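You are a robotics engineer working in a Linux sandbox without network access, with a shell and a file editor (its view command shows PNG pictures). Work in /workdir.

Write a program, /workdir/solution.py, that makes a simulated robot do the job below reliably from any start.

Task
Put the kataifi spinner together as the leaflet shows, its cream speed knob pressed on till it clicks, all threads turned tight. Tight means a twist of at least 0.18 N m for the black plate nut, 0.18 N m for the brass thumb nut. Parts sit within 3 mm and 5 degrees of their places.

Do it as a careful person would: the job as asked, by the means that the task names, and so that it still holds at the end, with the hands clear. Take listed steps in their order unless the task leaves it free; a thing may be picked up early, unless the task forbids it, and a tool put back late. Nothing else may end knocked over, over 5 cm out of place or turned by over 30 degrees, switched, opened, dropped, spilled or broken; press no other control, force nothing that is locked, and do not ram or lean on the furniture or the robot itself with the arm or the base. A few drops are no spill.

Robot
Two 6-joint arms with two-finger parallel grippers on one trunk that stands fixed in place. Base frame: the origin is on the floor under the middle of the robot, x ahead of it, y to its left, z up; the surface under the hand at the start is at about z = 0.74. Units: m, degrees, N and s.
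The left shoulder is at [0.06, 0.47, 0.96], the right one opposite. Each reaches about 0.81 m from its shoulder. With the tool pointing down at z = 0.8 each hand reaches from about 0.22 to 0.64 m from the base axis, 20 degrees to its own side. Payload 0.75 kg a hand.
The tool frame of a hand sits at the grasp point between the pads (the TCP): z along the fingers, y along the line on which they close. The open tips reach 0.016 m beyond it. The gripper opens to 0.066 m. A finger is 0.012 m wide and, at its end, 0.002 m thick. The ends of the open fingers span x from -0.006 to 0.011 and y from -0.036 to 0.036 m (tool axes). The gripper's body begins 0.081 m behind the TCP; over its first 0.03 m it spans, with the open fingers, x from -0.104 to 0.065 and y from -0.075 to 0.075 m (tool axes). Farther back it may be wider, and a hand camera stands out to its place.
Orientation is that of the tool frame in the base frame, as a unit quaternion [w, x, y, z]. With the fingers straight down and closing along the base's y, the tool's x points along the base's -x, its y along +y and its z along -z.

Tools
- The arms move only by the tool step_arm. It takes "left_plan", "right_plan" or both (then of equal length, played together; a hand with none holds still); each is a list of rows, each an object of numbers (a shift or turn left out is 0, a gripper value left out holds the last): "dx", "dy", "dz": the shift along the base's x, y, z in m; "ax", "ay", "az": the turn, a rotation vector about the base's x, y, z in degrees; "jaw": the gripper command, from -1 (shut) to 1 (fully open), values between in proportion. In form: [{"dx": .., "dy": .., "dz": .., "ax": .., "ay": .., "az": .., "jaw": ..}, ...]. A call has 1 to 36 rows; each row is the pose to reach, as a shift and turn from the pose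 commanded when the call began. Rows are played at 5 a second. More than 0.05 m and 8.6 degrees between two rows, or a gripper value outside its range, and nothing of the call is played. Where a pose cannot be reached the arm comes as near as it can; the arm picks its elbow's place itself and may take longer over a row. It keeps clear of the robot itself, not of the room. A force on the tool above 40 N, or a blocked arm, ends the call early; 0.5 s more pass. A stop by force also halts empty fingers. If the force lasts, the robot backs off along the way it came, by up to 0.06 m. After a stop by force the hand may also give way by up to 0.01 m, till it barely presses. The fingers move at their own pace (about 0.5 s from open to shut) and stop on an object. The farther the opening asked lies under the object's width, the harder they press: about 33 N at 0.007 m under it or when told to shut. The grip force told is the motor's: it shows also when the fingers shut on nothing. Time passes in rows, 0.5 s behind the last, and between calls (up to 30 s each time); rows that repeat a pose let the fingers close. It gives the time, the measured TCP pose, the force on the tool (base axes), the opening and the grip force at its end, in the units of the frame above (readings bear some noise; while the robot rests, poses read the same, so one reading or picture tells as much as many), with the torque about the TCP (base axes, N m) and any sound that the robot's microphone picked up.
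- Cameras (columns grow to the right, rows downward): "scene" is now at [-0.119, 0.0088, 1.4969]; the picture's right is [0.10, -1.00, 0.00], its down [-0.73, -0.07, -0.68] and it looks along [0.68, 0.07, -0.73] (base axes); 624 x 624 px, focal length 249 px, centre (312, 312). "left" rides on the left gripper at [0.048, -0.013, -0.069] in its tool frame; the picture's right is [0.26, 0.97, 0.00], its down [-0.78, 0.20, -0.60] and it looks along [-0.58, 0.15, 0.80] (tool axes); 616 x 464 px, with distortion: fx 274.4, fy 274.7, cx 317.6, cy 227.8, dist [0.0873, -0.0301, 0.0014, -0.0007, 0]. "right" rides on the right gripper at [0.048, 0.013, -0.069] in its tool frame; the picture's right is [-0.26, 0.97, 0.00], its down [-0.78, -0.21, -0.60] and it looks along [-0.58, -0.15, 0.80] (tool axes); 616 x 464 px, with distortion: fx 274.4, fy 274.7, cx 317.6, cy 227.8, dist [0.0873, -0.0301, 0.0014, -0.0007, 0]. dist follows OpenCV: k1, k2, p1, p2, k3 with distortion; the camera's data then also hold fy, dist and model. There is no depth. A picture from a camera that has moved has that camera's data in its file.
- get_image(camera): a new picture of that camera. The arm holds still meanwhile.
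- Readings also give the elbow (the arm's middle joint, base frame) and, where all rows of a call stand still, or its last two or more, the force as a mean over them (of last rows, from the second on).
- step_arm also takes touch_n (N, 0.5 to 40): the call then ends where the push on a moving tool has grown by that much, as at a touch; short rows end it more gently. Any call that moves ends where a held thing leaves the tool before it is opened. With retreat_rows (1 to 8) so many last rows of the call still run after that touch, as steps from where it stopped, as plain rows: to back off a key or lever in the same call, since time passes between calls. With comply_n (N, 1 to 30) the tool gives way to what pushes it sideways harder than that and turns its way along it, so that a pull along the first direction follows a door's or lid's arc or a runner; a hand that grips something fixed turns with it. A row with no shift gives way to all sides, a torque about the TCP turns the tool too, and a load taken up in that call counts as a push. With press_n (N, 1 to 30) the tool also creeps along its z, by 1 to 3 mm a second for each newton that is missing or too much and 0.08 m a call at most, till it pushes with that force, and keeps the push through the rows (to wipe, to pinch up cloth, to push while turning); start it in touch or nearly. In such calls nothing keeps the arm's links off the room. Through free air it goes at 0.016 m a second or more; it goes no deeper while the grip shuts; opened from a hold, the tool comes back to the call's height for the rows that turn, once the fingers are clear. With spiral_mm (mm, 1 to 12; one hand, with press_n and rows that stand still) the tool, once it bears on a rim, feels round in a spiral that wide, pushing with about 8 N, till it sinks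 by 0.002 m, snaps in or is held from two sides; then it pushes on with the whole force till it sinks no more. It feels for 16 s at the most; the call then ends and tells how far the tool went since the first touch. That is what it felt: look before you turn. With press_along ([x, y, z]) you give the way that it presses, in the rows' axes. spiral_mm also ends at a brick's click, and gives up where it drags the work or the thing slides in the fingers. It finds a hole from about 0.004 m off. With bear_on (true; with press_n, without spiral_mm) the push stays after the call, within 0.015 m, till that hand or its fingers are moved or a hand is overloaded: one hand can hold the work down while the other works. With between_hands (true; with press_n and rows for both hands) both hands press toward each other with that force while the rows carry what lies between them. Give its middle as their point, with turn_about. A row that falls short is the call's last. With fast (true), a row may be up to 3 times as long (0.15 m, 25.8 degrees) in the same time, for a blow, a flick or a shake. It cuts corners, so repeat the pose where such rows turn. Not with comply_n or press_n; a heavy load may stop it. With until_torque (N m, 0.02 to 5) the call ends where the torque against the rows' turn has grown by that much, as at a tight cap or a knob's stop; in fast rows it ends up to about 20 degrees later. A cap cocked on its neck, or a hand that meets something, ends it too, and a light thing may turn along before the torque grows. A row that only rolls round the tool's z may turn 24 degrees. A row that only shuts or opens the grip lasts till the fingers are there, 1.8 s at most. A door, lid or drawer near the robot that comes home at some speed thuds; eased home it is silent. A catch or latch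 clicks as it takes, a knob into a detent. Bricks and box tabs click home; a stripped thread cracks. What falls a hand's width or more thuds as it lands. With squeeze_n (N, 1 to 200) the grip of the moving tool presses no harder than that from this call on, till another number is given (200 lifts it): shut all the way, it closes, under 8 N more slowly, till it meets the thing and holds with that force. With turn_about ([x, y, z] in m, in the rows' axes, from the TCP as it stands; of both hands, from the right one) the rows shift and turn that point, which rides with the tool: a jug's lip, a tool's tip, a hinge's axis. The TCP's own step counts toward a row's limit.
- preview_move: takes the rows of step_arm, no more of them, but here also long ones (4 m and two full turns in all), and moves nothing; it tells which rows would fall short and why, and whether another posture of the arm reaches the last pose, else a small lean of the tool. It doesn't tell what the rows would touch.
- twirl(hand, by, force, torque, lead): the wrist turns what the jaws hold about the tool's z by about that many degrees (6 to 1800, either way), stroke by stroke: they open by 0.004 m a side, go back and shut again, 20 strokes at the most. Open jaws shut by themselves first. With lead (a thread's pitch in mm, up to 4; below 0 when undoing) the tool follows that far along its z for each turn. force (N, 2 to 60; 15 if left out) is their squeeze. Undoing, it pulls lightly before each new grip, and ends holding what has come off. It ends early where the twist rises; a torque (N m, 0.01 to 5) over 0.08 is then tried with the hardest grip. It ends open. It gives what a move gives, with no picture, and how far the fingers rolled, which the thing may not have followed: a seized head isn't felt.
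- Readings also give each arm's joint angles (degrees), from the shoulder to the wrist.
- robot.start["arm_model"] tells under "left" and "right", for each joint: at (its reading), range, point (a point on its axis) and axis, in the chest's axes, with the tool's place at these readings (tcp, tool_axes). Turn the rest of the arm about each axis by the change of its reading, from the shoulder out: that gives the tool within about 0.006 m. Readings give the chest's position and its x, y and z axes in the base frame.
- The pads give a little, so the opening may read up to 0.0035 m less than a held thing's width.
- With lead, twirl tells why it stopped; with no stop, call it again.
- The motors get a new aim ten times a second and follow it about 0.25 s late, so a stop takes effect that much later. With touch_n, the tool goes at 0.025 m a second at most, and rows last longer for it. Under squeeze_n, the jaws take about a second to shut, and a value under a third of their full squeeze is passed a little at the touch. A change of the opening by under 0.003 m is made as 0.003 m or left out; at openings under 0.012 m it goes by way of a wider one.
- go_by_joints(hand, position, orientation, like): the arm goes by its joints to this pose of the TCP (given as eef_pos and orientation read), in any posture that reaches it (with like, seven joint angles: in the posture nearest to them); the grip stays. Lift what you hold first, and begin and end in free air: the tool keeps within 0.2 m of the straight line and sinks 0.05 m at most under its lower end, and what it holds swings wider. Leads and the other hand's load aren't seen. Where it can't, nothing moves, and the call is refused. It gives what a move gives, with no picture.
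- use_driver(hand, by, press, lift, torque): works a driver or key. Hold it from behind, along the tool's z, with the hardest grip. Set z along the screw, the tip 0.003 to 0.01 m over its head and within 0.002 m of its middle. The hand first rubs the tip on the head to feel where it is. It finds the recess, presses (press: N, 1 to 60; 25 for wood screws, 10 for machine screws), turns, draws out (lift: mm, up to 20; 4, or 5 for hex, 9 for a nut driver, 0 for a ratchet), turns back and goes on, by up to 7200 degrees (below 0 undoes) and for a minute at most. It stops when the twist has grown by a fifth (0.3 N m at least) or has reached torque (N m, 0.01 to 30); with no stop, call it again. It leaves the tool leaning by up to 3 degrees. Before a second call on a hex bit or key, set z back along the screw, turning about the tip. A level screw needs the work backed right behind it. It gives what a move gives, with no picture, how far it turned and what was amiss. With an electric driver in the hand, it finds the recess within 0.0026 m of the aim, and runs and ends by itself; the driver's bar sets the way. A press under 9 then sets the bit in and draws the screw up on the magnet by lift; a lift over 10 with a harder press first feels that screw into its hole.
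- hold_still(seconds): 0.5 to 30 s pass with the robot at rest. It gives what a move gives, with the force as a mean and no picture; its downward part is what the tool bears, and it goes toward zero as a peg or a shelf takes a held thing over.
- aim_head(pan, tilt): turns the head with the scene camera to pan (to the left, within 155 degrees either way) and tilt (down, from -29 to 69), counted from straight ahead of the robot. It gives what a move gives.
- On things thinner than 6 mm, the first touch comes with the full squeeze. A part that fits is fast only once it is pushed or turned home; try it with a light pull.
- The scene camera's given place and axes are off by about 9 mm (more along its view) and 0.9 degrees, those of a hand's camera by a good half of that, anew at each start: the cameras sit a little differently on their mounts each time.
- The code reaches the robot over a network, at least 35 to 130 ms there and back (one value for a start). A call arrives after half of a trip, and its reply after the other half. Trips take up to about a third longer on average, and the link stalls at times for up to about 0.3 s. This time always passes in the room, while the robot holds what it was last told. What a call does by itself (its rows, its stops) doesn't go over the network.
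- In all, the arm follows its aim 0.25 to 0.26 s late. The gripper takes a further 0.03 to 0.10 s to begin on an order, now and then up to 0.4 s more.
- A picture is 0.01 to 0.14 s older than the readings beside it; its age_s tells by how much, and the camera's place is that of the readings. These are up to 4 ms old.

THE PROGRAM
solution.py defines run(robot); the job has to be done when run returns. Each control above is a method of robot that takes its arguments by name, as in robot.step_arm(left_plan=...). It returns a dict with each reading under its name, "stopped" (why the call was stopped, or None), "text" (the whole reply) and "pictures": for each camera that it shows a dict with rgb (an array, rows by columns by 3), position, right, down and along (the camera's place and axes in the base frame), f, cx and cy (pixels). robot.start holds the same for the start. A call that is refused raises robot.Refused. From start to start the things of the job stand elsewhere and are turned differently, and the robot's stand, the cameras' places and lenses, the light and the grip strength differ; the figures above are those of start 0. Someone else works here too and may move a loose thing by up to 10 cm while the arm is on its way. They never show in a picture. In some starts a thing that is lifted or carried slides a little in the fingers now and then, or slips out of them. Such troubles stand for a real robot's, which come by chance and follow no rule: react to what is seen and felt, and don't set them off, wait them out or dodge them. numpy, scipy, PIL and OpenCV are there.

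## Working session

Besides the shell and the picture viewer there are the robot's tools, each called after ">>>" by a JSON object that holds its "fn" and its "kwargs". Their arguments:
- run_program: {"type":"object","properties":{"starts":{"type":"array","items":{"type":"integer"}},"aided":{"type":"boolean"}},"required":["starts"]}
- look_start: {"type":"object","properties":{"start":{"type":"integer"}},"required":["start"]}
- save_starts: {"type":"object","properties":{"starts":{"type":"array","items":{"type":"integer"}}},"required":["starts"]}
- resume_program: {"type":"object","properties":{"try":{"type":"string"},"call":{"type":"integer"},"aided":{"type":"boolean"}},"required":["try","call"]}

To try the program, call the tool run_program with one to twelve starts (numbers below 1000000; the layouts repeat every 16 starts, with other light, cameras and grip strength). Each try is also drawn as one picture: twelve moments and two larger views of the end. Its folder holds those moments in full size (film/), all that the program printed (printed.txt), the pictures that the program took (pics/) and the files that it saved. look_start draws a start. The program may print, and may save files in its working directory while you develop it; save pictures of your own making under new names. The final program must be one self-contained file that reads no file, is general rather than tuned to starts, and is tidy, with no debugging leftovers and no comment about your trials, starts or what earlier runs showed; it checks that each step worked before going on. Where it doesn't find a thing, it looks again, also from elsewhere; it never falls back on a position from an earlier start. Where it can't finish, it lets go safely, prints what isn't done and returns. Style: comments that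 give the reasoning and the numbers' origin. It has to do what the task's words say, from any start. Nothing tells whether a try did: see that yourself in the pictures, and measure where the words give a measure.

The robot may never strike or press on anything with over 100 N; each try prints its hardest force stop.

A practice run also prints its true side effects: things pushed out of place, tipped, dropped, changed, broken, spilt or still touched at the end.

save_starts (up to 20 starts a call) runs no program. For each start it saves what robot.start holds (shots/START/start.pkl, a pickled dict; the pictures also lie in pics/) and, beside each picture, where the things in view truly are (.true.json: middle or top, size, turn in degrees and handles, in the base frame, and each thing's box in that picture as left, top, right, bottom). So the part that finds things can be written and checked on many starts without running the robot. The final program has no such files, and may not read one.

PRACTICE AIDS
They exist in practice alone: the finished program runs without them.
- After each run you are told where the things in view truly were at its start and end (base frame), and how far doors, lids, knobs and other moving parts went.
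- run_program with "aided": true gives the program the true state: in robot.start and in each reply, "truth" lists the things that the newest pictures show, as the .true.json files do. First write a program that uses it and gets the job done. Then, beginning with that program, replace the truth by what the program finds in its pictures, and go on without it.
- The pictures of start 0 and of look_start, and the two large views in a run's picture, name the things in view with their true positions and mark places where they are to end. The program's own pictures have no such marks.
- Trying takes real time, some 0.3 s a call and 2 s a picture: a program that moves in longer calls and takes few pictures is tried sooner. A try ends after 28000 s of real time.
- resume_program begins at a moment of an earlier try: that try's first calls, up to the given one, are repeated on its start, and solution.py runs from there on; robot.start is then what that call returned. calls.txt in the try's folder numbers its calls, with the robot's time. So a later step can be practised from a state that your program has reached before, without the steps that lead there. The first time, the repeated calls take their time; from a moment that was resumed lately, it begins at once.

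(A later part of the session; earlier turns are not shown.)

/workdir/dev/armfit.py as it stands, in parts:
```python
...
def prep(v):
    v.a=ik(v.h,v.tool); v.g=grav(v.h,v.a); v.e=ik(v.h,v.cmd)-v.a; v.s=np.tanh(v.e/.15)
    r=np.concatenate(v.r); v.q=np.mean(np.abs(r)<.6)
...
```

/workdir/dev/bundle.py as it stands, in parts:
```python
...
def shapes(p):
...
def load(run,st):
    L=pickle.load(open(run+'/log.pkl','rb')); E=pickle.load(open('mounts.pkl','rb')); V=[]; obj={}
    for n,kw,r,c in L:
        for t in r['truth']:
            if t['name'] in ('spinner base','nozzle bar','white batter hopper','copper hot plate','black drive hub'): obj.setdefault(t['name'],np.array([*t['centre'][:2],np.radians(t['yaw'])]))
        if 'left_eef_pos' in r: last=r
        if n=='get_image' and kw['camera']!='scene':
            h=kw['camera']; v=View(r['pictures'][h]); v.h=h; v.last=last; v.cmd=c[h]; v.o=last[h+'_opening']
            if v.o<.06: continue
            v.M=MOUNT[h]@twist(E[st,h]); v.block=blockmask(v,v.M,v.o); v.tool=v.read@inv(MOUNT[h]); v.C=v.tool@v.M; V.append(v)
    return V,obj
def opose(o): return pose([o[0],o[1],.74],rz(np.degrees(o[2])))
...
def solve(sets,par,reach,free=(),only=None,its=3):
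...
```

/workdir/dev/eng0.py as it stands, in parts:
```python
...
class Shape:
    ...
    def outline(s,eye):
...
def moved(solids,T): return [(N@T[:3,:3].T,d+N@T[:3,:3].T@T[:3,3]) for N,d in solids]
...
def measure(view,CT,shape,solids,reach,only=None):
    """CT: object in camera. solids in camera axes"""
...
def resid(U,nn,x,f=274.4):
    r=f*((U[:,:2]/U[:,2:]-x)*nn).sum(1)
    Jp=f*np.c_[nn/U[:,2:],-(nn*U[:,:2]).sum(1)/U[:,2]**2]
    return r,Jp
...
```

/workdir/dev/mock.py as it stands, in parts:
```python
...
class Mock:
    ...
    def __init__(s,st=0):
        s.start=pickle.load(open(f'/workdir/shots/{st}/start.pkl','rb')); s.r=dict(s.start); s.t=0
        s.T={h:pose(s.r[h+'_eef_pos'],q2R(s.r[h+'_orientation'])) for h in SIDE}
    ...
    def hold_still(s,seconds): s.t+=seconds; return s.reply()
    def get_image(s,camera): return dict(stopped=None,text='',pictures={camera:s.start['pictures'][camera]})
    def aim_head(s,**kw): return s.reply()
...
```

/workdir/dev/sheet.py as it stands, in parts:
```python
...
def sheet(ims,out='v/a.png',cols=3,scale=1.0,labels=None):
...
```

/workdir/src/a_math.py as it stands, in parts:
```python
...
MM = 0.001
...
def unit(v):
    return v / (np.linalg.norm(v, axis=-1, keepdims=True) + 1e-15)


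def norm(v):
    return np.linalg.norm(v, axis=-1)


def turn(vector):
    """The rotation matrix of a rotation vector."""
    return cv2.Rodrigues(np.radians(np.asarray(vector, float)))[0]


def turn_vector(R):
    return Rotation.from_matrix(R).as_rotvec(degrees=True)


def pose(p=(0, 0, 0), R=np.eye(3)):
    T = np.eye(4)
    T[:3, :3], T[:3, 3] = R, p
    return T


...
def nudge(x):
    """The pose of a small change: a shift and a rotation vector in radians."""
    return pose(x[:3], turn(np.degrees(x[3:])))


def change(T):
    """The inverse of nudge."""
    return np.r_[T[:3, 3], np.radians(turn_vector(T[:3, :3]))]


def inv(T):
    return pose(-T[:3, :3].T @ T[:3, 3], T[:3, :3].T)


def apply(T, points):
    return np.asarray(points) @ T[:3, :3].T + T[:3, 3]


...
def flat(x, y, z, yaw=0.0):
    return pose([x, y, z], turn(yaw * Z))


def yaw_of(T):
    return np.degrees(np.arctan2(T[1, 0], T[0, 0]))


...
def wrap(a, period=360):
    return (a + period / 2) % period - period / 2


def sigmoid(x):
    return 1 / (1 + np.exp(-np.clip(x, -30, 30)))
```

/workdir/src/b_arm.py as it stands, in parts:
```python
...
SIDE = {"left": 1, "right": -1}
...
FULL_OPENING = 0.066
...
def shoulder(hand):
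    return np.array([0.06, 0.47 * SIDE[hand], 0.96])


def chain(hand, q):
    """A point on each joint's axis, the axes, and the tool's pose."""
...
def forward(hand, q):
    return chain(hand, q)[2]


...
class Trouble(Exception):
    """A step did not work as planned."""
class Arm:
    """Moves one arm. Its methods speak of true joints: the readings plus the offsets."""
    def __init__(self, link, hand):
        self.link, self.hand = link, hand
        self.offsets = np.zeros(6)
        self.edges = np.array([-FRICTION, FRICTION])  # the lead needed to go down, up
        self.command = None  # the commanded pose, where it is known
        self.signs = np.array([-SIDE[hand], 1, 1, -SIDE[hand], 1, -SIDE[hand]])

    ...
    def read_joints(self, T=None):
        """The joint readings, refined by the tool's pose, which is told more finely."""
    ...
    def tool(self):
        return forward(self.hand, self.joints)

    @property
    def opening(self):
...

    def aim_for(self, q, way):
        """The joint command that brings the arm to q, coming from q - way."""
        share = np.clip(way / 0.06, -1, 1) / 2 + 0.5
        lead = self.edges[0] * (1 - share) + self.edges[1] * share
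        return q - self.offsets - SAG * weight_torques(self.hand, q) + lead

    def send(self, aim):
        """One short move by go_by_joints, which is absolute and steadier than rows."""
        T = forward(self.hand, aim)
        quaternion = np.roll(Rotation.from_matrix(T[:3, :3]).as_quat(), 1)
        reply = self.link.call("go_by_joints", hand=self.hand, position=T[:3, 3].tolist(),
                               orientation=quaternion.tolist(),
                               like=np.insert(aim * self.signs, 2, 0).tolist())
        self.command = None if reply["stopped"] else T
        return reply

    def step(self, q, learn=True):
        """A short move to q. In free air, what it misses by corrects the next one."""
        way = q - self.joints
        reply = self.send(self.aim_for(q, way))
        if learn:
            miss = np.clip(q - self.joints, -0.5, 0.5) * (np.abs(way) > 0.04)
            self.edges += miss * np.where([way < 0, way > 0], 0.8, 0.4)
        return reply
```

```bash
cd /workdir
cd dev; cat > t.py <<'E'
from armfit import *
sets,par=pickle.load(open('/tmp/b2.pkl','rb'))
def ortho(v,z,x0=.2,x1=.75,y0=-.3,y1=.4,res=.001):
    xs=np.arange(x1,x0,-res); ys=np.arange(y1,y0,-res); P=np.stack([*np.meshgrid(xs,ys,indexing='ij'),np.full((len(xs),len(ys)),z)],-1).reshape(-1,3)
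    U=apply(inv(v.C),P); p=v.px(U).reshape(len(xs),len(ys),2).astype(np.float32)
    return cv2.remap(v.rgb,p[...,0],p[...,1],cv2.INTER_LINEAR)
V,obj=sets[0]; print(obj['spinner base'])
B=opose(obj['spinner base'])
sc=[]
for i,v in enumerate(V):
    P=apply(inv(v.C)@B,np.array([[x,y,.04] for x in(-.11,0,.11) for y in(-.18,-.22)])); p=v.px(P).astype(int)
    ok=[(0<=a<616 and 0<=b<464 and not v.block[b,a]) for a,b in p]; sc.append(sum(ok))
print(sc)
I=np.argsort(sc)[::-1][:4]; print(I,[V[i].C[:3,3].round(3) for i in I])
sheet([V[i].rgb for i in I],cols=2)
E
python t.py
```

```text
[ 0.529       0.078      -1.58824962]
[np.int64(0), np.int64(2), np.int64(5), 5, np.int64(3), 6, 5, 3, 6, 5, 6, 6, 4, 6, np.int64(2), np.int64(0), np.int64(4), np.int64(0), np.int64(4), np.int64(4), np.int64(3), 4, np.int64(0), 6, 6, 4, np.int64(0), np.int64(3), np.int64(5), np.int64(0), np.int64(2), np.int64(2), 3, 5, 0, 5, 4, 4, 5, 3, 6, 4, 4, 4, np.int64(5), np.int64(0)]
[40 11  5  8] [array([ 0.472, -0.149,  1.096]), array([0.407, 0.431, 1.035]), array([0.479, 0.281, 1.055]), array([0.525, 0.463, 1.054])]
```

View /workdir/v/a.png

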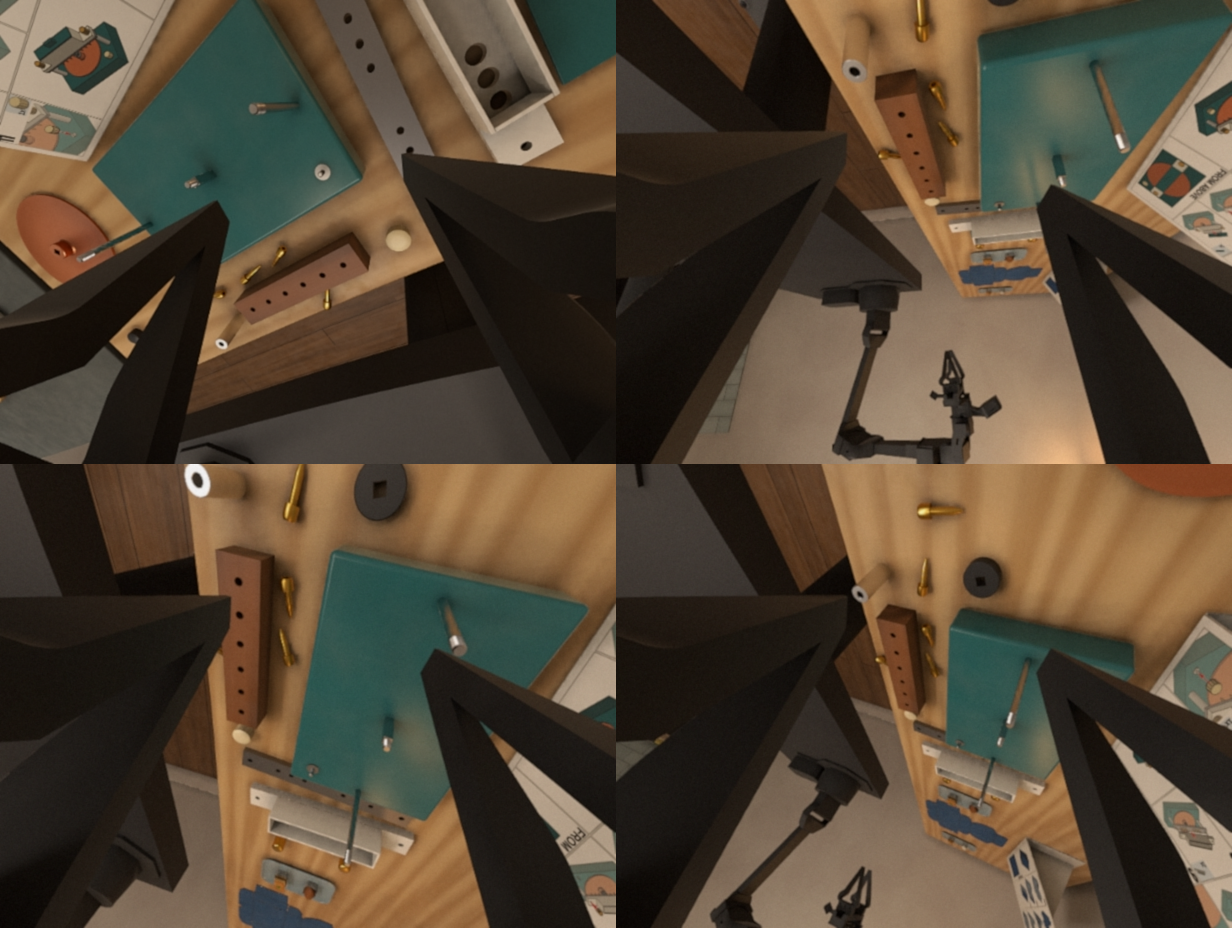

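```bash
cd /workdir/dev; cat > t.py <<'E'
from armfit import *
sets,par=pickle.load(open('/tmp/b2.pkl','rb'))
V,obj=sets[0]
def ray(i,p): v=V[i]; return v.C[:3,3],unit(v.C[:3,:3]@np.r_[v.norm([p])[0],1])
def tri(*a):
    R=[ray(*x) for x in a]; A=sum(np.eye(3)-np.outer(d,d) for o,d in R); b=sum((np.eye(3)-np.outer(d,d))@o for o,d in R); return (np.linalg.solve(A,b)*1e3).round(1)
def on(i,p,z): o,d=ray(i,p); return ((o+d*(z-o[2])/d[2])*1e3).round(1)
for p,q in zip([(343,265),(321,276),(302,286),(284,294),(268,302),(253,309)],[(238,117),(239,151),(240,180),(241,205),(241,227),(242,246)][::-1]): print(tri((40,p),(5,q)))
print('leaflet foot',on(40,(88,159),.74),on(40,(198,0),.74),on(8,(1213-616,615-464),.74),on(8,(1105-616,738-464),.74))
print('table edge',on(40,(440,260),.74),on(40,(200,365),.74),on(8,(826-616,0),.74))
def rack(p):
    s=Shape(); s.box([-p[3]/2,-p[4]/2,0],[p[3]/2,p[4]/2,p[5]],0,'',(20,5,3))
    for k in range(6): s.rim(p[7],p[5],((k-2.5)*p[6],0),tag='hole',n=10,out=-1)
    return s
for (V,obj),st in zip(sets,(0,5,10)):
    o=obj['spinner base']; yaw=(np.degrees(o[2])+180)%180-90
    best=(0,)
    def meas(p,reach):
        S=rack(p); return [(v,measure(v,inv(v.C)@opose(p),S,moved(S.solids,inv(v.C)@opose(p))+moved(shapes(par)['spinner base'].solids,inv(v.C)@opose(o)),reach)) for v in V if v.q>.6]
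    for v in V: prep(v)
    for a in (0,yaw):
      p=np.r_[o[0]-.2*np.cos(np.radians(a)),o[1]-.2*np.sin(np.radians(a)),np.radians(a+90),.22,.04,.04,.035,.004]
      for reach in(14,10,6,4,3,2):
        D=meas(p,reach)
        def f(p):
            S=rack(p); return np.concatenate([resid(apply(inv(v.C)@opose(p),S.outline((inv(opose(p))@v.C)[:3,3])[0][i]),nn,x)[0] for v,(i,nn,x,w,_) in D if len(i)])
        s=least_squares(lambda x:f(np.r_[x,p[7]] if reach>4 else x),p[:7] if reach>4 else p,loss='cauchy',f_scale=reach/5,x_scale=.001); p=np.r_[s.x,p[7]] if reach>4 else s.x
      print(st,(p*1e3).round(1),np.degrees(p[2]).round(1),'base',o[:2],yaw,np.mean(np.abs(s.fun)<.5).round(2))
V=sets[0][0]
im=V[11].rgb[330:464,290:410]; sheet([cv2.resize(im,None,fx=6,fy=6,interpolation=cv2.INTER_CUBIC)],cols=1)
E
python t.py
```

```text
[333.9  10.  775.5]
[334.5  46.8 778.9]
[334.4  82.6 779.6]
[334.6 118.2 779.7]
[333.7 153.7 778.8]
[333.  189.7 777. ]
leaflet foot [673.5 283.8 740. ] [685.  -20.1 740. ] [680.1 280.9 740. ] [685.3  40.9 740. ]
table edge [264.  -95.8 740. ] [254.6 451.1 740. ] [265.6 375.6 740. ]
0 [ 334.2   63.4 1576.3  158.5   48.2   38.    36.2    3.9] 90.3 base [0.529 0.078] -1.0000000077274507 0.87
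0 [ 334.1   86.  1575.8  203.6   48.2   38.    27.1    3.9] 90.3 base [0.529 0.078] -1.0000000077274507 0.86
5 [ 284.4  -13.2 1567.2  212.8   48.2   38.    36.1    4.3] 89.8 base [ 0.48  -0.021] -3.999999997701252 0.8
5 [ 284.4  -13.2 1567.2  216.9   48.2   38.    36.1    4.3] 89.8 base [ 0.48  -0.021] -3.999999997701252 0.8
10 [ 317.5    2.9 1567.5  224.6   48.4   46.9   37.2    3.4] 89.8 base [0.517 0.005] 1.9999999997718305 0.4
10 [ 315.7    0.  1573.7  230.3   46.2   40.5   34.3    4.7] 90.2 base [0.517 0.005] 1.9999999997718305 0.42
```

```bash
cd /workdir
python - <<'E'
s=open('/workdir/src/b_arm.py').read()
s=s.replace('''        self.offsets = np.zeros(6)
''','''        self.offsets = np.zeros(6)
        self.root = np.eye(4)  # how the whole arm stands off its drawn place
''').replace('''        return forward(self.hand, self.joints)

''','''        return self.forward(self.joints)

''').replace('''    def aim_for(''','''    def forward(self, q):
        return self.root @ forward(self.hand, q)

    def inverse(self, T):
        return inverse(self.hand, inv(self.root) @ T)

    def aim_for(''').replace("0.8, 0.4)","0.5, 0.3)")
s=s.rstrip('\n')+'''

    def play(self, aims, **options):
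        """Plays joint commands as rows of step_arm; tells why it was stopped, if it was."""
        if self.command is None:
            self.send(self.aim_for(self.joints, np.zeros(6)))
        poses = [forward(self.hand, aim) for aim in aims]
        while poses:
            start = self.command
            if start is None:
                return "the arm did not come to rest"
            turns = [turn_vector(T[:3, :3] @ start[:3, :3].T) for T in poses[:36]]
            # A rotation vector is unique only under half a turn.
            n = next((k for k, t in enumerate(turns) if norm(t) > 150), len(turns))
            rows = [dict(zip(("dx", "dy", "dz", "ax", "ay", "az"), np.r_[(T - start)[:3, 3], t].tolist()))
                    for T, t in zip(poses[:n], turns)]
            reply = self.link.call("step_arm", **{f"{self.hand}_plan": rows}, **options)
            self.command, poses = poses[n - 1], poses[n:]
            if reply["stopped"]:
                self.command = None
                return reply["stopped"]
        return None

    def follow(self, path, pace=1.0, **options):
        """Goes through the true joints in path, at this share of the rows' top speed."""
        here, aims = self.joints, []
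        last = forward(self.hand, self.aim_for(here, np.zeros(6)))
        for q in path:
            n = int(np.ceil(max(np.abs(q - here).max() / 10, 1)))
            while True:
                leg = [self.aim_for(here + (q - here) * k / n, (q - here) / n) for k in range(1, n + 1)]
                poses = [last] + [forward(self.hand, aim) for aim in leg]
                # A row may be 50 mm and 8.6 degrees long; the first also takes up the friction.
                size = max(max(norm((B - A)[:3, 3]) / 0.04, norm(turn_vector(B[:3, :3] @ A[:3, :3].T)) / 7.5)
                           for A, B in zip(poses, poses[1:]))
                if size <= pace or n > 200:
                    break
                n = max(n + 1, int(n * min(size / pace, 2)))
            aims, here, last = aims + leg, q, poses[-1]
        if self.command is not None:
            first = forward(self.hand, aims[0])
            gap = change(inv(self.command) @ first)
            if norm(gap[:3]) > 0.049 or np.degrees(norm(gap[3:])) > 8.5:
                self.command = None
        return self.play(aims, **options)

    def set_opening(self, width, **options):
        jaw = float(np.clip(2 * width / FULL_OPENING - 1, -1, 1))
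        if self.link.call("step_arm", **{f"{self.hand}_plan": [{"jaw": jaw}]}, **options)["stopped"]:
            self.command = None


class Link:
    """The robot, with the newest readings and all that the microphone has heard."""

    def __init__(self, robot):
        self.robot, self.readings, self.replies = robot, robot.start, []

    def call(self, name, **arguments):
        try:
            reply = getattr(self.robot, name)(**arguments)
        except self.robot.Refused as refusal:
            raise Trouble(f"{name} was refused: {refusal}") from None
        if "left_eef_pos" in reply:
            self.readings = reply
            self.replies.append(reply["text"])
        return reply

'''
open('/workdir/src/b_arm.py','w').write(s)
E
cat > src/c_shapes.py <<'E'

# ----------------------------------------------------------------------------
# Shapes. All sizes here are in mm and were measured in the cameras' pictures.
# A part's frame has its origin under its middle, z up and x along its length.
# ----------------------------------------------------------------------------

TABLE = 0.74


def hull(points):
    """A convex solid, as the normals and offsets of its faces."""
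    faces = np.unique(ConvexHull(points).equations.round(9), axis=0)
    return faces[:, :3], -faces[:, 3]


def placed(solids, T):
    return [(N @ T[:3, :3].T, d + N @ T[:3, :3].T @ T[:3, 3]) for N, d in solids]


def crosses(eye, points, solids, shrink=0.0):
    """Which of the sight lines from eye to the points pass through a solid."""
    hit = np.zeros(len(points), bool)
    for N, d in solids:
        a, b = N @ eye - d + shrink, points @ N.T - d + shrink
        with np.errstate(all="ignore"):
            t = a / (a - b)
        enter = np.where((a > 0) & (b < a), t, 0).max(1)
        leave = np.where((b > 0) & (b > a), t, 1).min(1)
        hit |= (enter < leave) & ~((a > 0) & (b > 0)).any(1)
    return hit


class Shape:
    """A thing's edges, to be found in pictures, and the convex solids that it fills.

    An edge point has a tangent, the normals of the two faces that meet there, the
    radius by which it is rounded, and the colour of what lies inside it.
    """

    def __init__(self, colour=""):
        self.colour = colour
        self.edges, self.colours = np.zeros((0, 13)), np.zeros(0, str)
        self.solids, self.skin = [], np.zeros((0, 3))

    def edge(self, points, tangent, a, b, radius=0, colour=None):
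        one = np.ones((len(points), 1))
        rows = np.c_[points * MM, one * tangent, one * a, one * b, one[:, 0] * radius * MM]
        self.edges = np.r_[self.edges, rows]
        self.colours = np.r_[self.colours, [self.colour if colour is None else colour] * len(points)]
        return self

    def line(self, p, q, a, b, radius=0, colour=None, n=None):
        p, q = np.array(p, float), np.array(q, float)
        n = n or int(np.clip(np.sqrt(norm(q - p) * 2), 2, 26))
        share = (np.arange(n) + 0.5) / n
        radius = np.interp(share, [0, 1], np.broadcast_to(radius, 2))
        return self.edge(p + share[:, None] * (q - p), unit(q - p), a, b, radius, colour)

    def block(self, low, high, radius=0):
        """The solid of a box, without edges."""
        low, high = np.array(low) * MM, np.array(high) * MM
        N = np.r_[np.eye(3), -np.eye(3)]
        if radius:
            N = np.r_[N, [unit(np.roll([a * u, b * (3 - u), 0], k))
                          for k in range(3) for a in (-1, 1) for b in (-1, 1) for u in (1, 2)]]
        half = (high - low) / 2 - radius * MM
        self.solids.append((N, N @ (low + high) / 2 + np.abs(N) @ half + radius * MM))
        axes = [np.linspace(a, b, 2 + int((b - a) / 0.016)) for a, b in zip(low, high)]
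        grid = np.stack(np.meshgrid(*axes), -1).reshape(-1, 3)
        self.skin = np.r_[self.skin, grid[((grid == low) | (grid == high)).any(1)]]
        return self

    def box(self, low, high, radius=0, foot=False):
        """A box with its edges. Those at its foot lie in shadow and are mostly left out."""
        middle, half = np.add(low, high) / 2, np.subtract(high, low) / 2 - radius
        for k in range(3):
            along = np.eye(3)[k] * max(half[k] - 1, 0.5)
            for a in (np.eye(3)[k - 1], -np.eye(3)[k - 1]):
                for b in (np.eye(3)[k - 2], -np.eye(3)[k - 2]):
                    if foot or a[2] + b[2] >= 0:
                        centre = middle + (a + b) * half
                        self.line(centre - along, centre + along, a, b, radius)
        return self.block(low, high, radius)

    def rim(self, radius, z, at=(0, 0), up=1, rounding=0, colour=None):
        u = circle(int(np.clip(6 * np.sqrt(radius), 12, 60)))
        points = u * (radius - rounding) + [*at, z - up * rounding]
        return self.edge(points, np.cross(Z, u), up * Z, u, rounding, colour)

    def flank(self, radius, z0, z1, at=(0, 0), colour=None):
        """The outline of a cylinder, or of a cone if radius is a pair."""
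        for a, b in ((X, Y), (Y, -X), (-X, -Y), (-Y, X)):
            self.line([*at, z0], [*at, z1], a, b, radius, colour)
        return self

    def drum(self, radius, z0, z1, at=(0, 0)):
        """The solid of a cylinder, without edges."""
        u = circle(16)
        self.solids.append((np.r_[u, [Z, -Z]], np.r_[u @ [*at, 0] + 0.985 * radius, z1, -z0] * MM))
        u = circle(int(np.clip(radius / 2, 6, 40)))
        for z in np.linspace(z0, z1, 2 + int((z1 - z0) / 16)):
            self.skin = np.r_[self.skin, (u * radius + [*at, z]) * MM]
        return self

    def hole(self, radius, z, at=(0, 0), colour="hole"):
        u = circle(12)
        return self.edge(u * radius + [*at, z], np.cross(Z, u), Z, Z - 0.01 * u, 0, colour)

    def square_hole(self, side, z, colour="hole"):
        for u in (X, Y, -X, -Y):
            middle, v = z * Z + u * side / 2, np.cross(Z, u) * side * 0.38
            self.line(middle - v, middle + v, Z, Z - 0.01 * u, 0, colour, n=6)
        return self

    def outline(self, eye):
        """Seen from eye: each edge's point, tangent, outward side, whether it shows at
        all, and whether it is a border of the thing rather than a crease in it."""
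        P, T, A, B = (self.edges[:, k:k + 3] for k in (0, 3, 6, 9))
        radius, view = self.edges[:, 12:], eye - P
        facing_a, facing_b = (A * view).sum(1), (B * view).sum(1)
        across = view - T * (view * T).sum(1, keepdims=True)
        out = np.cross(T, unit(across))
        is_hole = (A * B).sum(1, keepdims=True) > 0.9
        out *= np.sign((out * np.where(is_hole, B - A, A + B)).sum(1, keepdims=True) + 1e-12)
        sine = np.minimum(radius / (norm(across)[:, None] + 1e-9), 0.99)
        points = P + radius * (out * np.sqrt(1 - sine**2) + unit(across) * sine)
        border = facing_a * facing_b < 0
        crease = (radius[:, 0] == 0) & (facing_a > 0) & (facing_b > 0)
        return points, T, out, border | crease, border


def circle(n):
    t = (np.arange(n) + 0.5) * 2 * np.pi / n
    return np.c_[np.cos(t), np.sin(t), 0 * t]


BASE_TOP, POST_TOP, SPINDLE_TOP = 50, 151, 97.6
POSTS = (-140, 140)
SHAFT, SHAFT_TOP = (125, -72), 66
NOZZLE_HOLES = (-86, -61, -36, 36, 61, 86)
RACK_HOLES, RACK_TOP = (-90, -54, -18, 18, 54, 90), 38


def base_shape():
    s = Shape("teal").box([-159.5, -104.65, 0], [159.5, 104.65, BASE_TOP], 6)
    for x in POSTS:
        s.flank(3.8, POST_TOP - 45, POST_TOP - 3, (x, 0), "").drum(4, BASE_TOP, POST_TOP, (x, 0))
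        s.rim(3.8, POST_TOP, (x, 0), rounding=1.2, colour="")
    s.flank(3.8, 87, SPINDLE_TOP - 2, colour="").rim(3.8, SPINDLE_TOP, rounding=1.2, colour="")
    return s.block([-5, -5, BASE_TOP], [5, 5, 85.4]).drum(4, 85, SPINDLE_TOP)


def rack_shape():
    s = Shape("rack").box([-114, -24, 0], [114, 24, RACK_TOP])
    for x in RACK_HOLES:
        s.hole(4.1, RACK_TOP, (x, 0))
    return s


def finger_corners(opening, side):
    """The corners of a finger's blade and of its knuckle, in the tool's frame."""
    blade = [[x, y, 16] for x in (-2.1, 7.7) for y in (0, 2.5)]
    blade += [[x, y, -45] for x in (-24, 20.5) for y in (4, 29)]
    knuckle = [[x, y, z] for y in (2, 34)
               for x, z in ((15, -36), (30, -41), (39, -52), (39, -80), (-35, -80), (-24, -45))]
    return [(np.array(c) * MM + opening / 2 * Y) * [1, side, 1] for c in (blade, knuckle)]


def finger_solids(opening):
    return [hull(c) for side in (-1, 1) for c in finger_corners(opening, side)]

E
cat > src/d_vision.py <<'E'

# ----------------------------------------------------------------------------
# Pictures. A pose is found by fitting a shape's edges to the edges in a picture.
# ----------------------------------------------------------------------------


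def drawn_mount(hand):
    """The hand camera in the tool's frame, as the robot's description gives it."""
    s = SIDE[hand]
    axes = [[0.256 * s, -0.7757, -0.5769], [0.9667, 0.2054 * s, 0.1528 * s], [0, -0.5967, 0.8024]]
    return pose([0.0478, -0.0126 * s, -0.069], Rotation.from_matrix(axes).as_matrix())


def chroma(rgb):
    """Red and blue against green, and the brightness, as logarithms: shade changes only the last."""
    log = np.log(rgb + 6.0)
    return log[..., 0] - log[..., 1], log[..., 2] - log[..., 1], log[..., 1]


class View:
    """One picture, with its camera's true pose as far as that is known."""

    def __init__(self, picture):
        self.image = cv2.GaussianBlur(np.asarray(picture["rgb"], np.float32), (0, 0), 0.6)
        self.K = np.array([[picture["f"], 0, picture["cx"]],
                           [0, picture.get("fy", picture["f"]), picture["cy"]], [0, 0, 1]])
        self.dist = np.array(picture.get("dist", [0] * 5), float)
        axes = np.c_[picture["right"], picture["down"], picture["along"]]
        self.camera = pose(picture["position"], Rotation.from_matrix(axes).as_matrix())
        self.blocked = np.zeros(self.image.shape[:2], np.uint8)

    def pixels(self, U):
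        """Where points, given in the camera's axes, lie in the picture."""
        depth = np.maximum(U[..., 2], 1e-4)
        x, y = U[..., 0] / depth, U[..., 1] / depth
        r = np.minimum(x * x + y * y, 2.6)  # the lens's polynomial folds over beyond the corners
        k1, k2, p1, p2 = self.dist[:4]
        scale = 1 + k1 * r + k2 * r * r
        u = x * scale + 2 * p1 * x * y + p2 * (r + 2 * x * x)
        v = y * scale + p1 * (r + 2 * y * y) + 2 * p2 * x * y
        return np.stack([u, v], -1) * np.diag(self.K)[:2] + self.K[:2, 2]

    def rays(self, pixels):
        """The pixels' directions in the camera's axes, with a depth of one."""
        pixels = np.array(pixels, float).reshape(-1, 1, 2)
        xy = cv2.undistortPointsIter(pixels, self.K, self.dist, None, None, (3, 12, 1e-9))[:, 0]
        return np.c_[xy, np.ones(len(xy))]

    def grid(self, step):
        height, width = self.blocked.shape
        return np.stack(np.meshgrid(np.arange(0, width, step), np.arange(0, height, step)), -1) + (step - 1) / 2

    def sample(self, image, pixels, how=cv2.INTER_LINEAR, outside=0):
        at = np.atleast_3d(pixels.T).T.astype(np.float32) if pixels.ndim == 2 else pixels.astype(np.float32)
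        values = cv2.remap(image, at[..., 0], at[..., 1], how, borderValue=outside)
        return values[0] if pixels.ndim == 2 else values

    def free(self, pixels):
        return self.sample(self.blocked, pixels, cv2.INTER_NEAREST, 1) == 0

    def block(self, solids):
        """Marks what these solids, given in the camera's axes, hide."""
        grid = self.grid(4)
        hidden = crosses(np.zeros(3), self.rays(grid), solids).reshape(grid.shape[:2]).astype(np.uint8)
        hidden = cv2.resize(hidden, self.blocked.shape[::-1], interpolation=cv2.INTER_NEAREST)
        self.blocked = cv2.dilate(hidden, np.ones((5, 5), np.uint8))

    def likeness(self, colour, rgb):
        """From 0 to 1: how well these pixels fit one of the job's colours."""
        red, blue, light = chroma(rgb)
        if colour == "teal":
            return sigmoid((-0.15 - red) / 0.04)
        if colour == "finger":
            return sigmoid((85 - rgb.max(-1)) / 8)
        return np.ones(red.shape)

    def judge(self, colour, border, inside, outside):
        """How well a step from inside to outside fits an edge of this colour."""
        if colour == "hole":
            return outside.sum(-1) < inside.sum(-1)
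        if colour == "finger":
            brighter = (outside.sum(-1) > 1.25 * inside.sum(-1)) * sigmoid((outside.max(-1) - 55) / 8)
            return brighter * self.likeness(colour, inside)
        if colour == "teal":
            return self.likeness(colour, inside) * (1 - border * self.likeness(colour, outside))
        return np.ones(inside.shape[:2])

    def find_edges(self, shape, T, reach, hiding=()):
        """Searches reach pixels across each edge of shape, whose pose in the camera is T.

        Returns the edge points that should show, and for each the image line that
        was found (as a plane through the camera) and its weight, 0 if there is none.
        """
        points, tangents, outward, shows, border = shape.outline(inv(T)[:3, 3])
        U = apply(T, points)
        i = np.flatnonzero(shows & (U[:, 2] > 0.015) & (norm(U[:, :2]) < 1.5 * U[:, 2]))
        i = i[~crosses(np.zeros(3), U[i], placed(shape.solids, T) + list(hiding), 0.8 * MM)]
        i = i[self.free(self.pixels(U[i]))] if len(i) else i
        if not len(i):
            return i, np.zeros((0, 3)), np.zeros(0)
        U, at = U[i], self.pixels(U[i])
        along = unit(self.pixels(U + 1e-4 * tangents[i] @ T[:3, :3].T) - at)
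        across = along[:, ::-1] * [-1, 1]
        across *= np.sign(((self.pixels(U + 1e-4 * outward[i] @ T[:3, :3].T) - at) * across).sum(1) + 1e-15)[:, None]
        steps = np.arange(-reach - 3, reach + 3.1, 0.5)
        track = at[:, None] + steps[:, None] * across[:, None]
        profile = sum(self.sample(self.image, track + k * along[:, None]) for k in (-1, 0, 1)) / 3
        inner = (track > 2).all(-1) & (track < np.array(self.blocked.shape[::-1]) - 3).all(-1)
        clear = self.free(track) & inner
        steps, slope = steps[6:-6], norm(profile[:, 7:-5] - profile[:, 5:-7])
        score = slope * (1 - 0.5 * (steps / reach) ** 2) * (clear[:, 1:-11] & clear[:, 11:-1])
        for colour in set(shape.colours[i]):
            k = shape.colours[i] == colour
            score[k] *= self.judge(colour, border[i][k, None], profile[k, 1:-11], profile[k, 11:-1])
        score[:, 1:-1] *= (slope[:, 1:-1] >= slope[:, 2:]) & (slope[:, 1:-1] > slope[:, :-2])
        rows, best = np.arange(len(i)), score[:, 1:-1].argmax(1) + 1
        a, b, c = (slope[rows, best + k] for k in (-1, 0, 1))
        shift = steps[best] + np.clip(0.25 * (a - c) / np.minimum(a - 2 * b + c, -1e-6), -0.25, 0.25)
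        found = at + shift[:, None] * across
        planes = np.cross(self.rays(found), self.rays(found + along))
        strength = score[rows, best]
        # A step of 2.5 grey levels is above the grain; one of 15 is as sure as any.
        return i, planes / norm(planes[:, :2])[:, None], (strength > 2.5) * np.minimum(strength / 15, 1)


class Fit:
    """A pose fitted to pictures. Each sighting is a view, its camera's pose in the
    frame in which the pose is wanted, and the solids in that frame that may hide it.

    spread is the covariance of the first guess, in the shape's own axes. Afterwards
    share tells how many of the edge points in sight were found where they should be.
    """

    def __init__(self, shape, guess, spread, sightings, reaches):
        self.pose, prior = guess, np.linalg.inv(spread)
        for reach in reaches:
            found = [view.find_edges(shape, inv(camera) @ self.pose, reach, placed(hiding, inv(camera)))
                     for view, camera, hiding in sightings]
            width = max(0.45, reach / 4)
            for _ in range(4):
                miss, J, weight = map(np.concatenate, zip(*(
                    self.misses(shape, view, inv(camera) @ self.pose, *edges)
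                    for (view, camera, _), edges in zip(sightings, found))))
                robust = weight / (1 + (miss / width) ** 2) ** 2 / width**2
                self.information = J.T @ (robust[:, None] * J)
                slope = J.T @ (robust * miss) + prior @ change(inv(guess) @ self.pose)
                self.pose = self.pose @ nudge(-np.linalg.solve(self.information + prior, slope))
        self.count = int(((np.abs(miss) < 1) & (weight > 0)).sum())
        self.share = self.count / max(len(miss), 1)

    @staticmethod
    def misses(shape, view, T, index, planes, weight):
        """How many pixels each edge point lies off its line, and how that changes with the pose."""
        points = shape.outline(inv(T)[:3, 3])[0][index]
        U = apply(T, points)
        miss = (U * planes).sum(1) / U[:, 2]
        slope = (planes - miss[:, None] * Z) / U[:, 2:] @ T[:3, :3]
        return view.K[0, 0] * miss, view.K[0, 0] * np.c_[slope, np.cross(points, slope)], weight


def spread_of(shift, rotation):
    """A covariance from standard deviations in mm and degrees, one or three of each."""
    return np.diag(np.r_[np.broadcast_to(shift, 3) * MM, np.radians(np.broadcast_to(rotation, 3))] ** 2)


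def carry_over(T):
    """Turns a small change, given in the axes of T, into the axes in which T is given."""
    R = T[:3, :3]
    return np.block([[R, np.cross(T[:3, 3], R.T).T], [np.zeros((3, 3)), R]])


def cover_teal(view, guess, spread, rng):
    """The base's pose in the camera at which its box covers most teal and least else."""
    pixels = view.grid(14).reshape(-1, 2)
    pixels = pixels[view.free(pixels)] if view.blocked.any() else view.grid(3).reshape(-1, 2)
    gain = view.likeness("teal", view.sample(view.image, pixels.reshape(-1, 1, 2)[:32000])[:, 0]) - 0.5
    rays = view.rays(pixels[:len(gain)]).astype(np.float32)
    corners = np.array([[-158, -103, 0], [158, 103, BASE_TOP - 1]]) * MM

    def covered(x):
        T = inv(guess @ nudge(x))
        low, high = ((corners - T[:3, 3]).astype(np.float32)[:, None] / (rays @ T[:3, :3].T.astype(np.float32)))
        return gain[np.maximum(np.minimum(low, high).max(1), 0) < np.maximum(low, high).min(1)].sum()

    mean, prior = np.zeros(6), np.linalg.inv(spread)
    scatter = spread
    for _ in range(6):
        trials = np.r_[[mean], rng.multivariate_normal(mean, scatter, 160)]
        scores = [covered(x) - 0.3 * x @ prior @ x for x in trials]
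        best = trials[np.argsort(scores)[-16:]]
        mean, scatter = best[-4:].mean(0), np.cov(best.T) + 0.15 * scatter
    return guess @ nudge(mean)

E
```

```text
(no output)
```

```bash
cd /workdir; python - <<'E'
s=open('src/d_vision.py').read()
a=s.index('    pixels = view.grid(14)'); b=s.index('    corners = np.array([[-158')
s=s[:a]+'''    # About 20 samples along the base, out to half a metre from where it should be.
    step = int(np.clip(view.K[0, 0] * 0.016 / norm(guess[:3, 3]), 3, 14))
    pixels = view.grid(step).reshape(-1, 2)
    pixels = pixels[norm(pixels - view.pixels(guess[:3, 3])) < 31 * step]
    pixels = pixels[view.free(pixels)]
    gain = view.likeness("teal", view.sample(view.image, pixels)) - 0.5
    rays = view.rays(pixels).astype(np.float32)
'''+s[b:]
s=s.replace('''        at = np.atleast_3d(pixels.T).T.astype(np.float32) if pixels.ndim == 2 else pixels.astype(np.float32)
''','''        at = (pixels[None] if pixels.ndim == 2 else pixels).astype(np.float32)
''')
open('src/d_vision.py','w').write(s)
E
cat > src/e_calib.py <<'E'

# ----------------------------------------------------------------------------
# Calibration. The hands lie degrees off their readings, and the holes leave
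# 0.4 mm of play. So each camera first finds its place from the fingers in its
# picture, and each arm its joints' errors from views of the spinner's base.
# ----------------------------------------------------------------------------

BASE = base_shape()


def finger_edges(opening):
    """The three sharp edges of each finger that its camera sees against the table."""
    s = Shape("finger")
    for side in (-1, 1):
        def at(x, y, z):
            return [x, side * (y + opening / MM / 2), z]

        s.line(at(-3.4, 0.36, 12.3), at(-23.87, 6.0, -45), -X, -side * Y, n=22)
        s.line(at(0.2, 0, 16), at(4.8, 0, 16), Z, -side * Y, n=5)
        s.line(at(8.24, 3.61, 13.2), at(17.13, 21.83, -30), unit([0, side, 0.42]), unit([1, 0, 0.2]), n=22)
    return s


class Eye:
    """A hand's camera."""

    def __init__(self, arm):
        self.arm = arm
        self.mount = drawn_mount(arm.hand)
        self.finger_views = []

    def look(self, picture=None):
        arm = self.arm
        view = View(picture or arm.link.call("get_image", camera=arm.hand)["pictures"][arm.hand])
        view.read, view.opening = arm.read_joints(), arm.opening
        self.locate(view)
        view.block([(N, d + MM) for N, d in placed(finger_solids(view.opening), inv(self.mount))])
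        return view

    def locate(self, view):
        view.tool = self.arm.forward(view.read + self.arm.offsets)
        view.camera = view.tool @ self.mount

    def find_mount(self, views):
        """Fits the camera's place to the fingers; views of two openings tell their distance."""
        drawn = drawn_mount(self.arm.hand)
        # The description's "half of 9 mm and 0.9 degrees, more along the view".
        spread = carry_over(drawn) @ spread_of([3.5, 3.5, 7], 0.35) @ carry_over(drawn).T
        guess, reaches = inv(drawn), (40, 30, 20, 12, 8, 5, 3, 2)
        masks = [view.blocked for view in views]
        for view in views:
            view.blocked = np.zeros_like(view.blocked)
        fit = Fit(guess, spread, [(finger_edges(v.opening), v, np.eye(4), ()) for v in views], reaches)
        for view, mask in zip(views, masks):
            view.blocked = mask
        if fit.share > 0.4:
            self.mount = inv(fit.pose)
            # The fingers' measured edges are good to about 0.2 mm themselves.
            in_tool = np.linalg.inv(fit.information + np.linalg.inv(spread)) + spread_of(0.2, 0.05)
            self.mount_found = self.mount
            self.mount_spread = carry_over(fit.pose) @ in_tool @ carry_over(fit.pose).T
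        return fit.share > 0.4


class Calibration:
    """A least squares fit of both arms' errors and of the base's place to views of the base.

    An arm has 18 unknowns: its joints' offsets, its root's pose and its camera's mount.
    """

    def __init__(self, eyes, base):
        self.eyes, self.first_guess, self.base = eyes, base, base
        self.x, self.sightings = np.zeros(39), []
        joints = np.diag([1.5, 1.5, 1.5, 4, 4, 4]) ** 2  # degrees: "mostly 2 to 6" at the hand
        self.prior = np.zeros((39, 39))
        for k, eye in enumerate(eyes):
            for j, block in enumerate((joints, spread_of(3, 0.4), eye.mount_spread)):
                at = slice(18 * k + 6 * j, 18 * k + 6 * j + 6)
                self.prior[at, at] = np.linalg.inv(block)
        self.prior[36:, 36:] = np.diag(1 / np.array([0.02, 0.02, np.radians(3)]) ** 2)
        self.spread = np.linalg.inv(self.prior)

    def predict(self, eye, read):
        """The base's pose in the camera, and its change with the unknowns."""
        arm, k = eye.arm, 18 * self.eyes.index(eye)
        points, axes, tool = chain(arm.hand, read + arm.offsets)
        T, root = inv(arm.root @ tool @ eye.mount) @ self.base, inv(self.base) @ arm.root
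        J = np.zeros((6, 39))
        J[:, k:k + 6] = -carry_over(root) @ np.radians(np.c_[np.cross(points, axes), axes].T)
        J[:, k + 6:k + 12] = -carry_over(root @ pose(shoulder(arm.hand)))
        J[:, k + 12:k + 18] = -carry_over(inv(T))
        J[[0, 1, 5], [36, 37, 38]] = 1
        return T, J

    def add(self, eye, view, rng):
        """Finds the base in this view and takes it into the fit. Tells whether it was found."""
        guess, J = self.predict(eye, view.read)
        own = carry_over(inv(guess)) @ spread_of(1, 0.15) @ carry_over(inv(guess)).T
        spread = J @ self.spread @ J.T + own
        if np.trace(spread[:3, :3]) > (4 * MM) ** 2:
            guess = cover_teal(view, guess, spread, rng)
        sightings = [(BASE, view, np.eye(4), ())]
        fit = Fit(guess, 4 * spread, sightings, (16, 10, 6, 3, 2))
        if fit.share < 0.55 or fit.count < 40:
            return False
        covariance = 4 * np.linalg.inv(fit.information + np.linalg.inv(spread_of(50, 20))) + own / 16
        self.sightings.append((eye, view.read, fit.pose, np.linalg.inv(covariance)))
        self.solve()
        return True

    def solve(self):
        for _ in range(5):
            H, slope = self.prior.copy(), self.prior @ self.x
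            for eye, read, seen, information in self.sightings:
                T, J = self.predict(eye, read)
                miss = change(inv(seen) @ T)
                weight = 1 / (1 + (miss @ information @ miss) / 30) if _ > 1 else 1
                H += weight * J.T @ information @ J
                slope += weight * J.T @ information @ miss
            self.spread = np.linalg.inv(H)
            self.x -= self.spread @ slope
            for eye, x in zip(self.eyes, self.x[:36].reshape(2, 3, 6)):
                origin = pose(shoulder(eye.arm.hand))
                eye.arm.offsets, eye.arm.root = x[0].copy(), origin @ nudge(x[1]) @ inv(origin)
                eye.mount = eye.mount_found @ nudge(x[2])
            self.base = self.first_guess @ flat(*self.x[36:38], 0, np.degrees(self.x[38]))

E
python - <<'E'
s=open('/workdir/src/d_vision.py').read()
s=s.replace('''Each sighting is a view, its camera's pose in the
    frame in which the pose is wanted, and the solids in that frame that may hide it.''','''Each sighting is the shape, a view, its camera's pose in
    the frame in which the pose is wanted, and the solids in that frame that may hide it.''')
s=s.replace("def __init__(self, shape, guess, spread, sightings, reaches):","def __init__(self, guess, spread, sightings, reaches):")
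s=s.replace("for view, camera, hiding in sightings]","for shape, view, camera, hiding in sightings]").replace("for (view, camera, _), edges in zip","for (shape, view, camera, _), edges in zip")
open('/workdir/src/d_vision.py','w').write(s)
s=open('/workdir/src/e_calib.py').read()
s=s.replace("unit([0, side, 0.42]), unit([1, 0, 0.2])","unit(np.array([0, side, 0.42])), unit(np.array([1, 0, 0.2]))")
open('/workdir/src/e_calib.py','w').write(s)
E
cat > dev/S.py <<'E'
import glob,pickle,json,sys,time
for _f in sorted(glob.glob('/workdir/src/[a-z]_*.py')): exec(compile(open(_f).read(),_f,'exec'))
from sheet import sheet,plot
np.set_printoptions(suppress=True,linewidth=170,precision=2)
def draw(im,view,shape,T,col=(255,0,255),k=1,hiding=(),origin=(0,0)):
    P,_,_,sh,_=shape.outline(inv(T)[:3,3]); U=apply(T,P); U=U[sh&(U[:,2]>.015)&(norm(U[:,:2])<1.5*U[:,2])]
    U=U[~crosses(np.zeros(3),U,placed(shape.solids,T)+list(hiding),.8*MM)]
    dots(im,view.pixels(U),col,k,origin)
def dots(im,px,col=(255,0,255),k=1,origin=(0,0)):
    for p in px:
        if np.abs(p).max()<3000: cv2.circle(im,tuple((((p-origin+.5)*k-.5)*16).astype(int).tolist()),int(12*max(1,k*.4)),col,-1,cv2.LINE_AA,4)
def bright(view,g=.8): return (255*(view.image.clip(0,255)/255)**g).astype(np.uint8)
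class FakeLink:
    def __init__(s,r): s.readings=r
E
cd dev; cat > t.py <<'E'
from S import *
rng=np.random.default_rng(0); M=pickle.load(open('mounts.pkl','rb'))
ims=[]
for st in range(16):
    d=pickle.load(open(f'shots/{st}/start.pkl','rb')); b=[t for t in json.load(open(f'shots/{st}/pics/000_scene.true.json'))['things'] if t['name']=='spinner base'][0]
    v=View(d['pictures']['scene']); t=time.time()
    G=flat(.5,0,TABLE,-90); T=v.camera@cover_teal(v,inv(v.camera)@G,spread_of([100,50,1],[.1,.1,8]),rng); t1=time.time()
    out=f"{st} {((T[:2,3]-b['centre'][:2])*1e3).round()} {wrap(yaw_of(T)-b['yaw'],180):.1f} {t1-t:.1f}s"
    link=FakeLink(d); eyes=[Eye(Arm(link,h)) for h in SIDE]; V=[]
    for e in eyes:
        w=e.look(d['pictures'][e.arm.hand]); ok=e.find_mount([w]); out+=f" | {ok} {(change(inv(drawn_mount(e.arm.hand))@e.mount)-M[st,e.arm.hand])[:3]*1e3}"; V.append(e.look(d['pictures'][e.arm.hand]))
    c=Calibration(eyes,T)
    for e,w in zip(eyes,V): out+=f' {c.add(e,w,rng)}'
    print(out,((c.base[:2,3]-b['centre'][:2])*1e3).round(),f'{time.time()-t1:.1f}s')
    for e,w in zip(eyes,V): e.locate(w); im=bright(w); draw(im,w,BASE,inv(w.camera)@c.base); ims.append(im)
sheet(ims[:12],cols=4,scale=.6)
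E
python t.py
```

```text
0 [14. 18.] 1.5 0.3s | True [-0.12 -0.05 -0.07] | True [-0.03 -0.02 -0.08] True False [ 6. 15.] 0.5s
1 [ -6. -18.] -1.4 0.3s | True [ 0.01  0.02 -0.  ] | True [-0.03 -0.03  0.01] True True [18. 16.] 0.6s
2 [24. -5.] -0.3 0.3s | True [ 0.01 -0.05  0.17] | True [-0.01 -0.09  0.19] True False [-1. -2.] 0.6s
3 [26. 13.] -0.2 0.3s | True [-0.01  0.04 -0.01] | True [ 0.03 -0.01  0.02] True False [12. 26.] 0.5s
4 [22.  4.] 1.4 0.3s | True [ 0.   -0.02 -0.  ] | True [-0.03 -0.03  0.  ] True True [12.  8.] 0.6s
5 [ 13. -16.] 0.3 0.3s | True [ 0.03 -0.06  0.01] | True [-0.01 -0.04  0.02] True True [7. 1.] 0.6s
6 [ 7. -1.] -1.3 0.5s | True [-0.01  0.05 -0.15] | True [ 0.03  0.   -0.18] True False [ 3. -8.] 0.6s
7 [ 14. -10.] 1.1 0.3s | True [ 0.02  0.03 -0.15] | True [-0.05  0.06 -0.16] False False [ 14. -10.] 0.5s
8 [9. 0.] 3.7 0.3s | True [-0.09 -0.04  0.19] | True [ 0.01 -0.07  0.19] True False [-5. 13.] 0.5s
9 [-3.  1.] 0.5 0.3s | True [ 0.07  0.07 -0.05] | True [-0.03 -0.04  0.01] True False [-9.  3.] 0.5s
10 [48. -5.] -0.5 0.3s | True [-0.08 -0.01 -0.05] | True [ 0.03 -0.06  0.02] True False [11.  3.] 0.6s
11 [ 28. -23.] 0.2 0.3s | True [-0.02  0.04 -0.18] | True [ 0.    0.1  -0.16] True False [-2. 10.] 0.5s
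12 [ 3. -6.] 2.3 0.3s | True [ 0.    0.01 -0.01] | True [-0.02 -0.01  0.  ] True False [-4.  4.] 0.5s
13 [26. 14.] 2.4 0.3s | True [-0.02  0.    0.01] | True [-0.02 -0.05  0.01] True False [-2. 16.] 0.5s
14 [22.  7.] 2.2 0.3s | True [-0.04 -0.01 -0.02] | True [-0.01 -0.04  0.01] True False [4. 6.] 0.6s
15 [41. -7.] 0.8 0.3s | True [-0.04 -0.05  0.14] | True [-0.04  0.    0.16] True True [-12.  -4.] 0.6s/workdir/src/d_vision.py:185: RuntimeWarning: divide by zero encountered in divide
  low, high = ((corners - T[:3, 3]).astype(np.float32)[:, None] / (rays @ T[:3, :3].T.astype(np.float32)))
```

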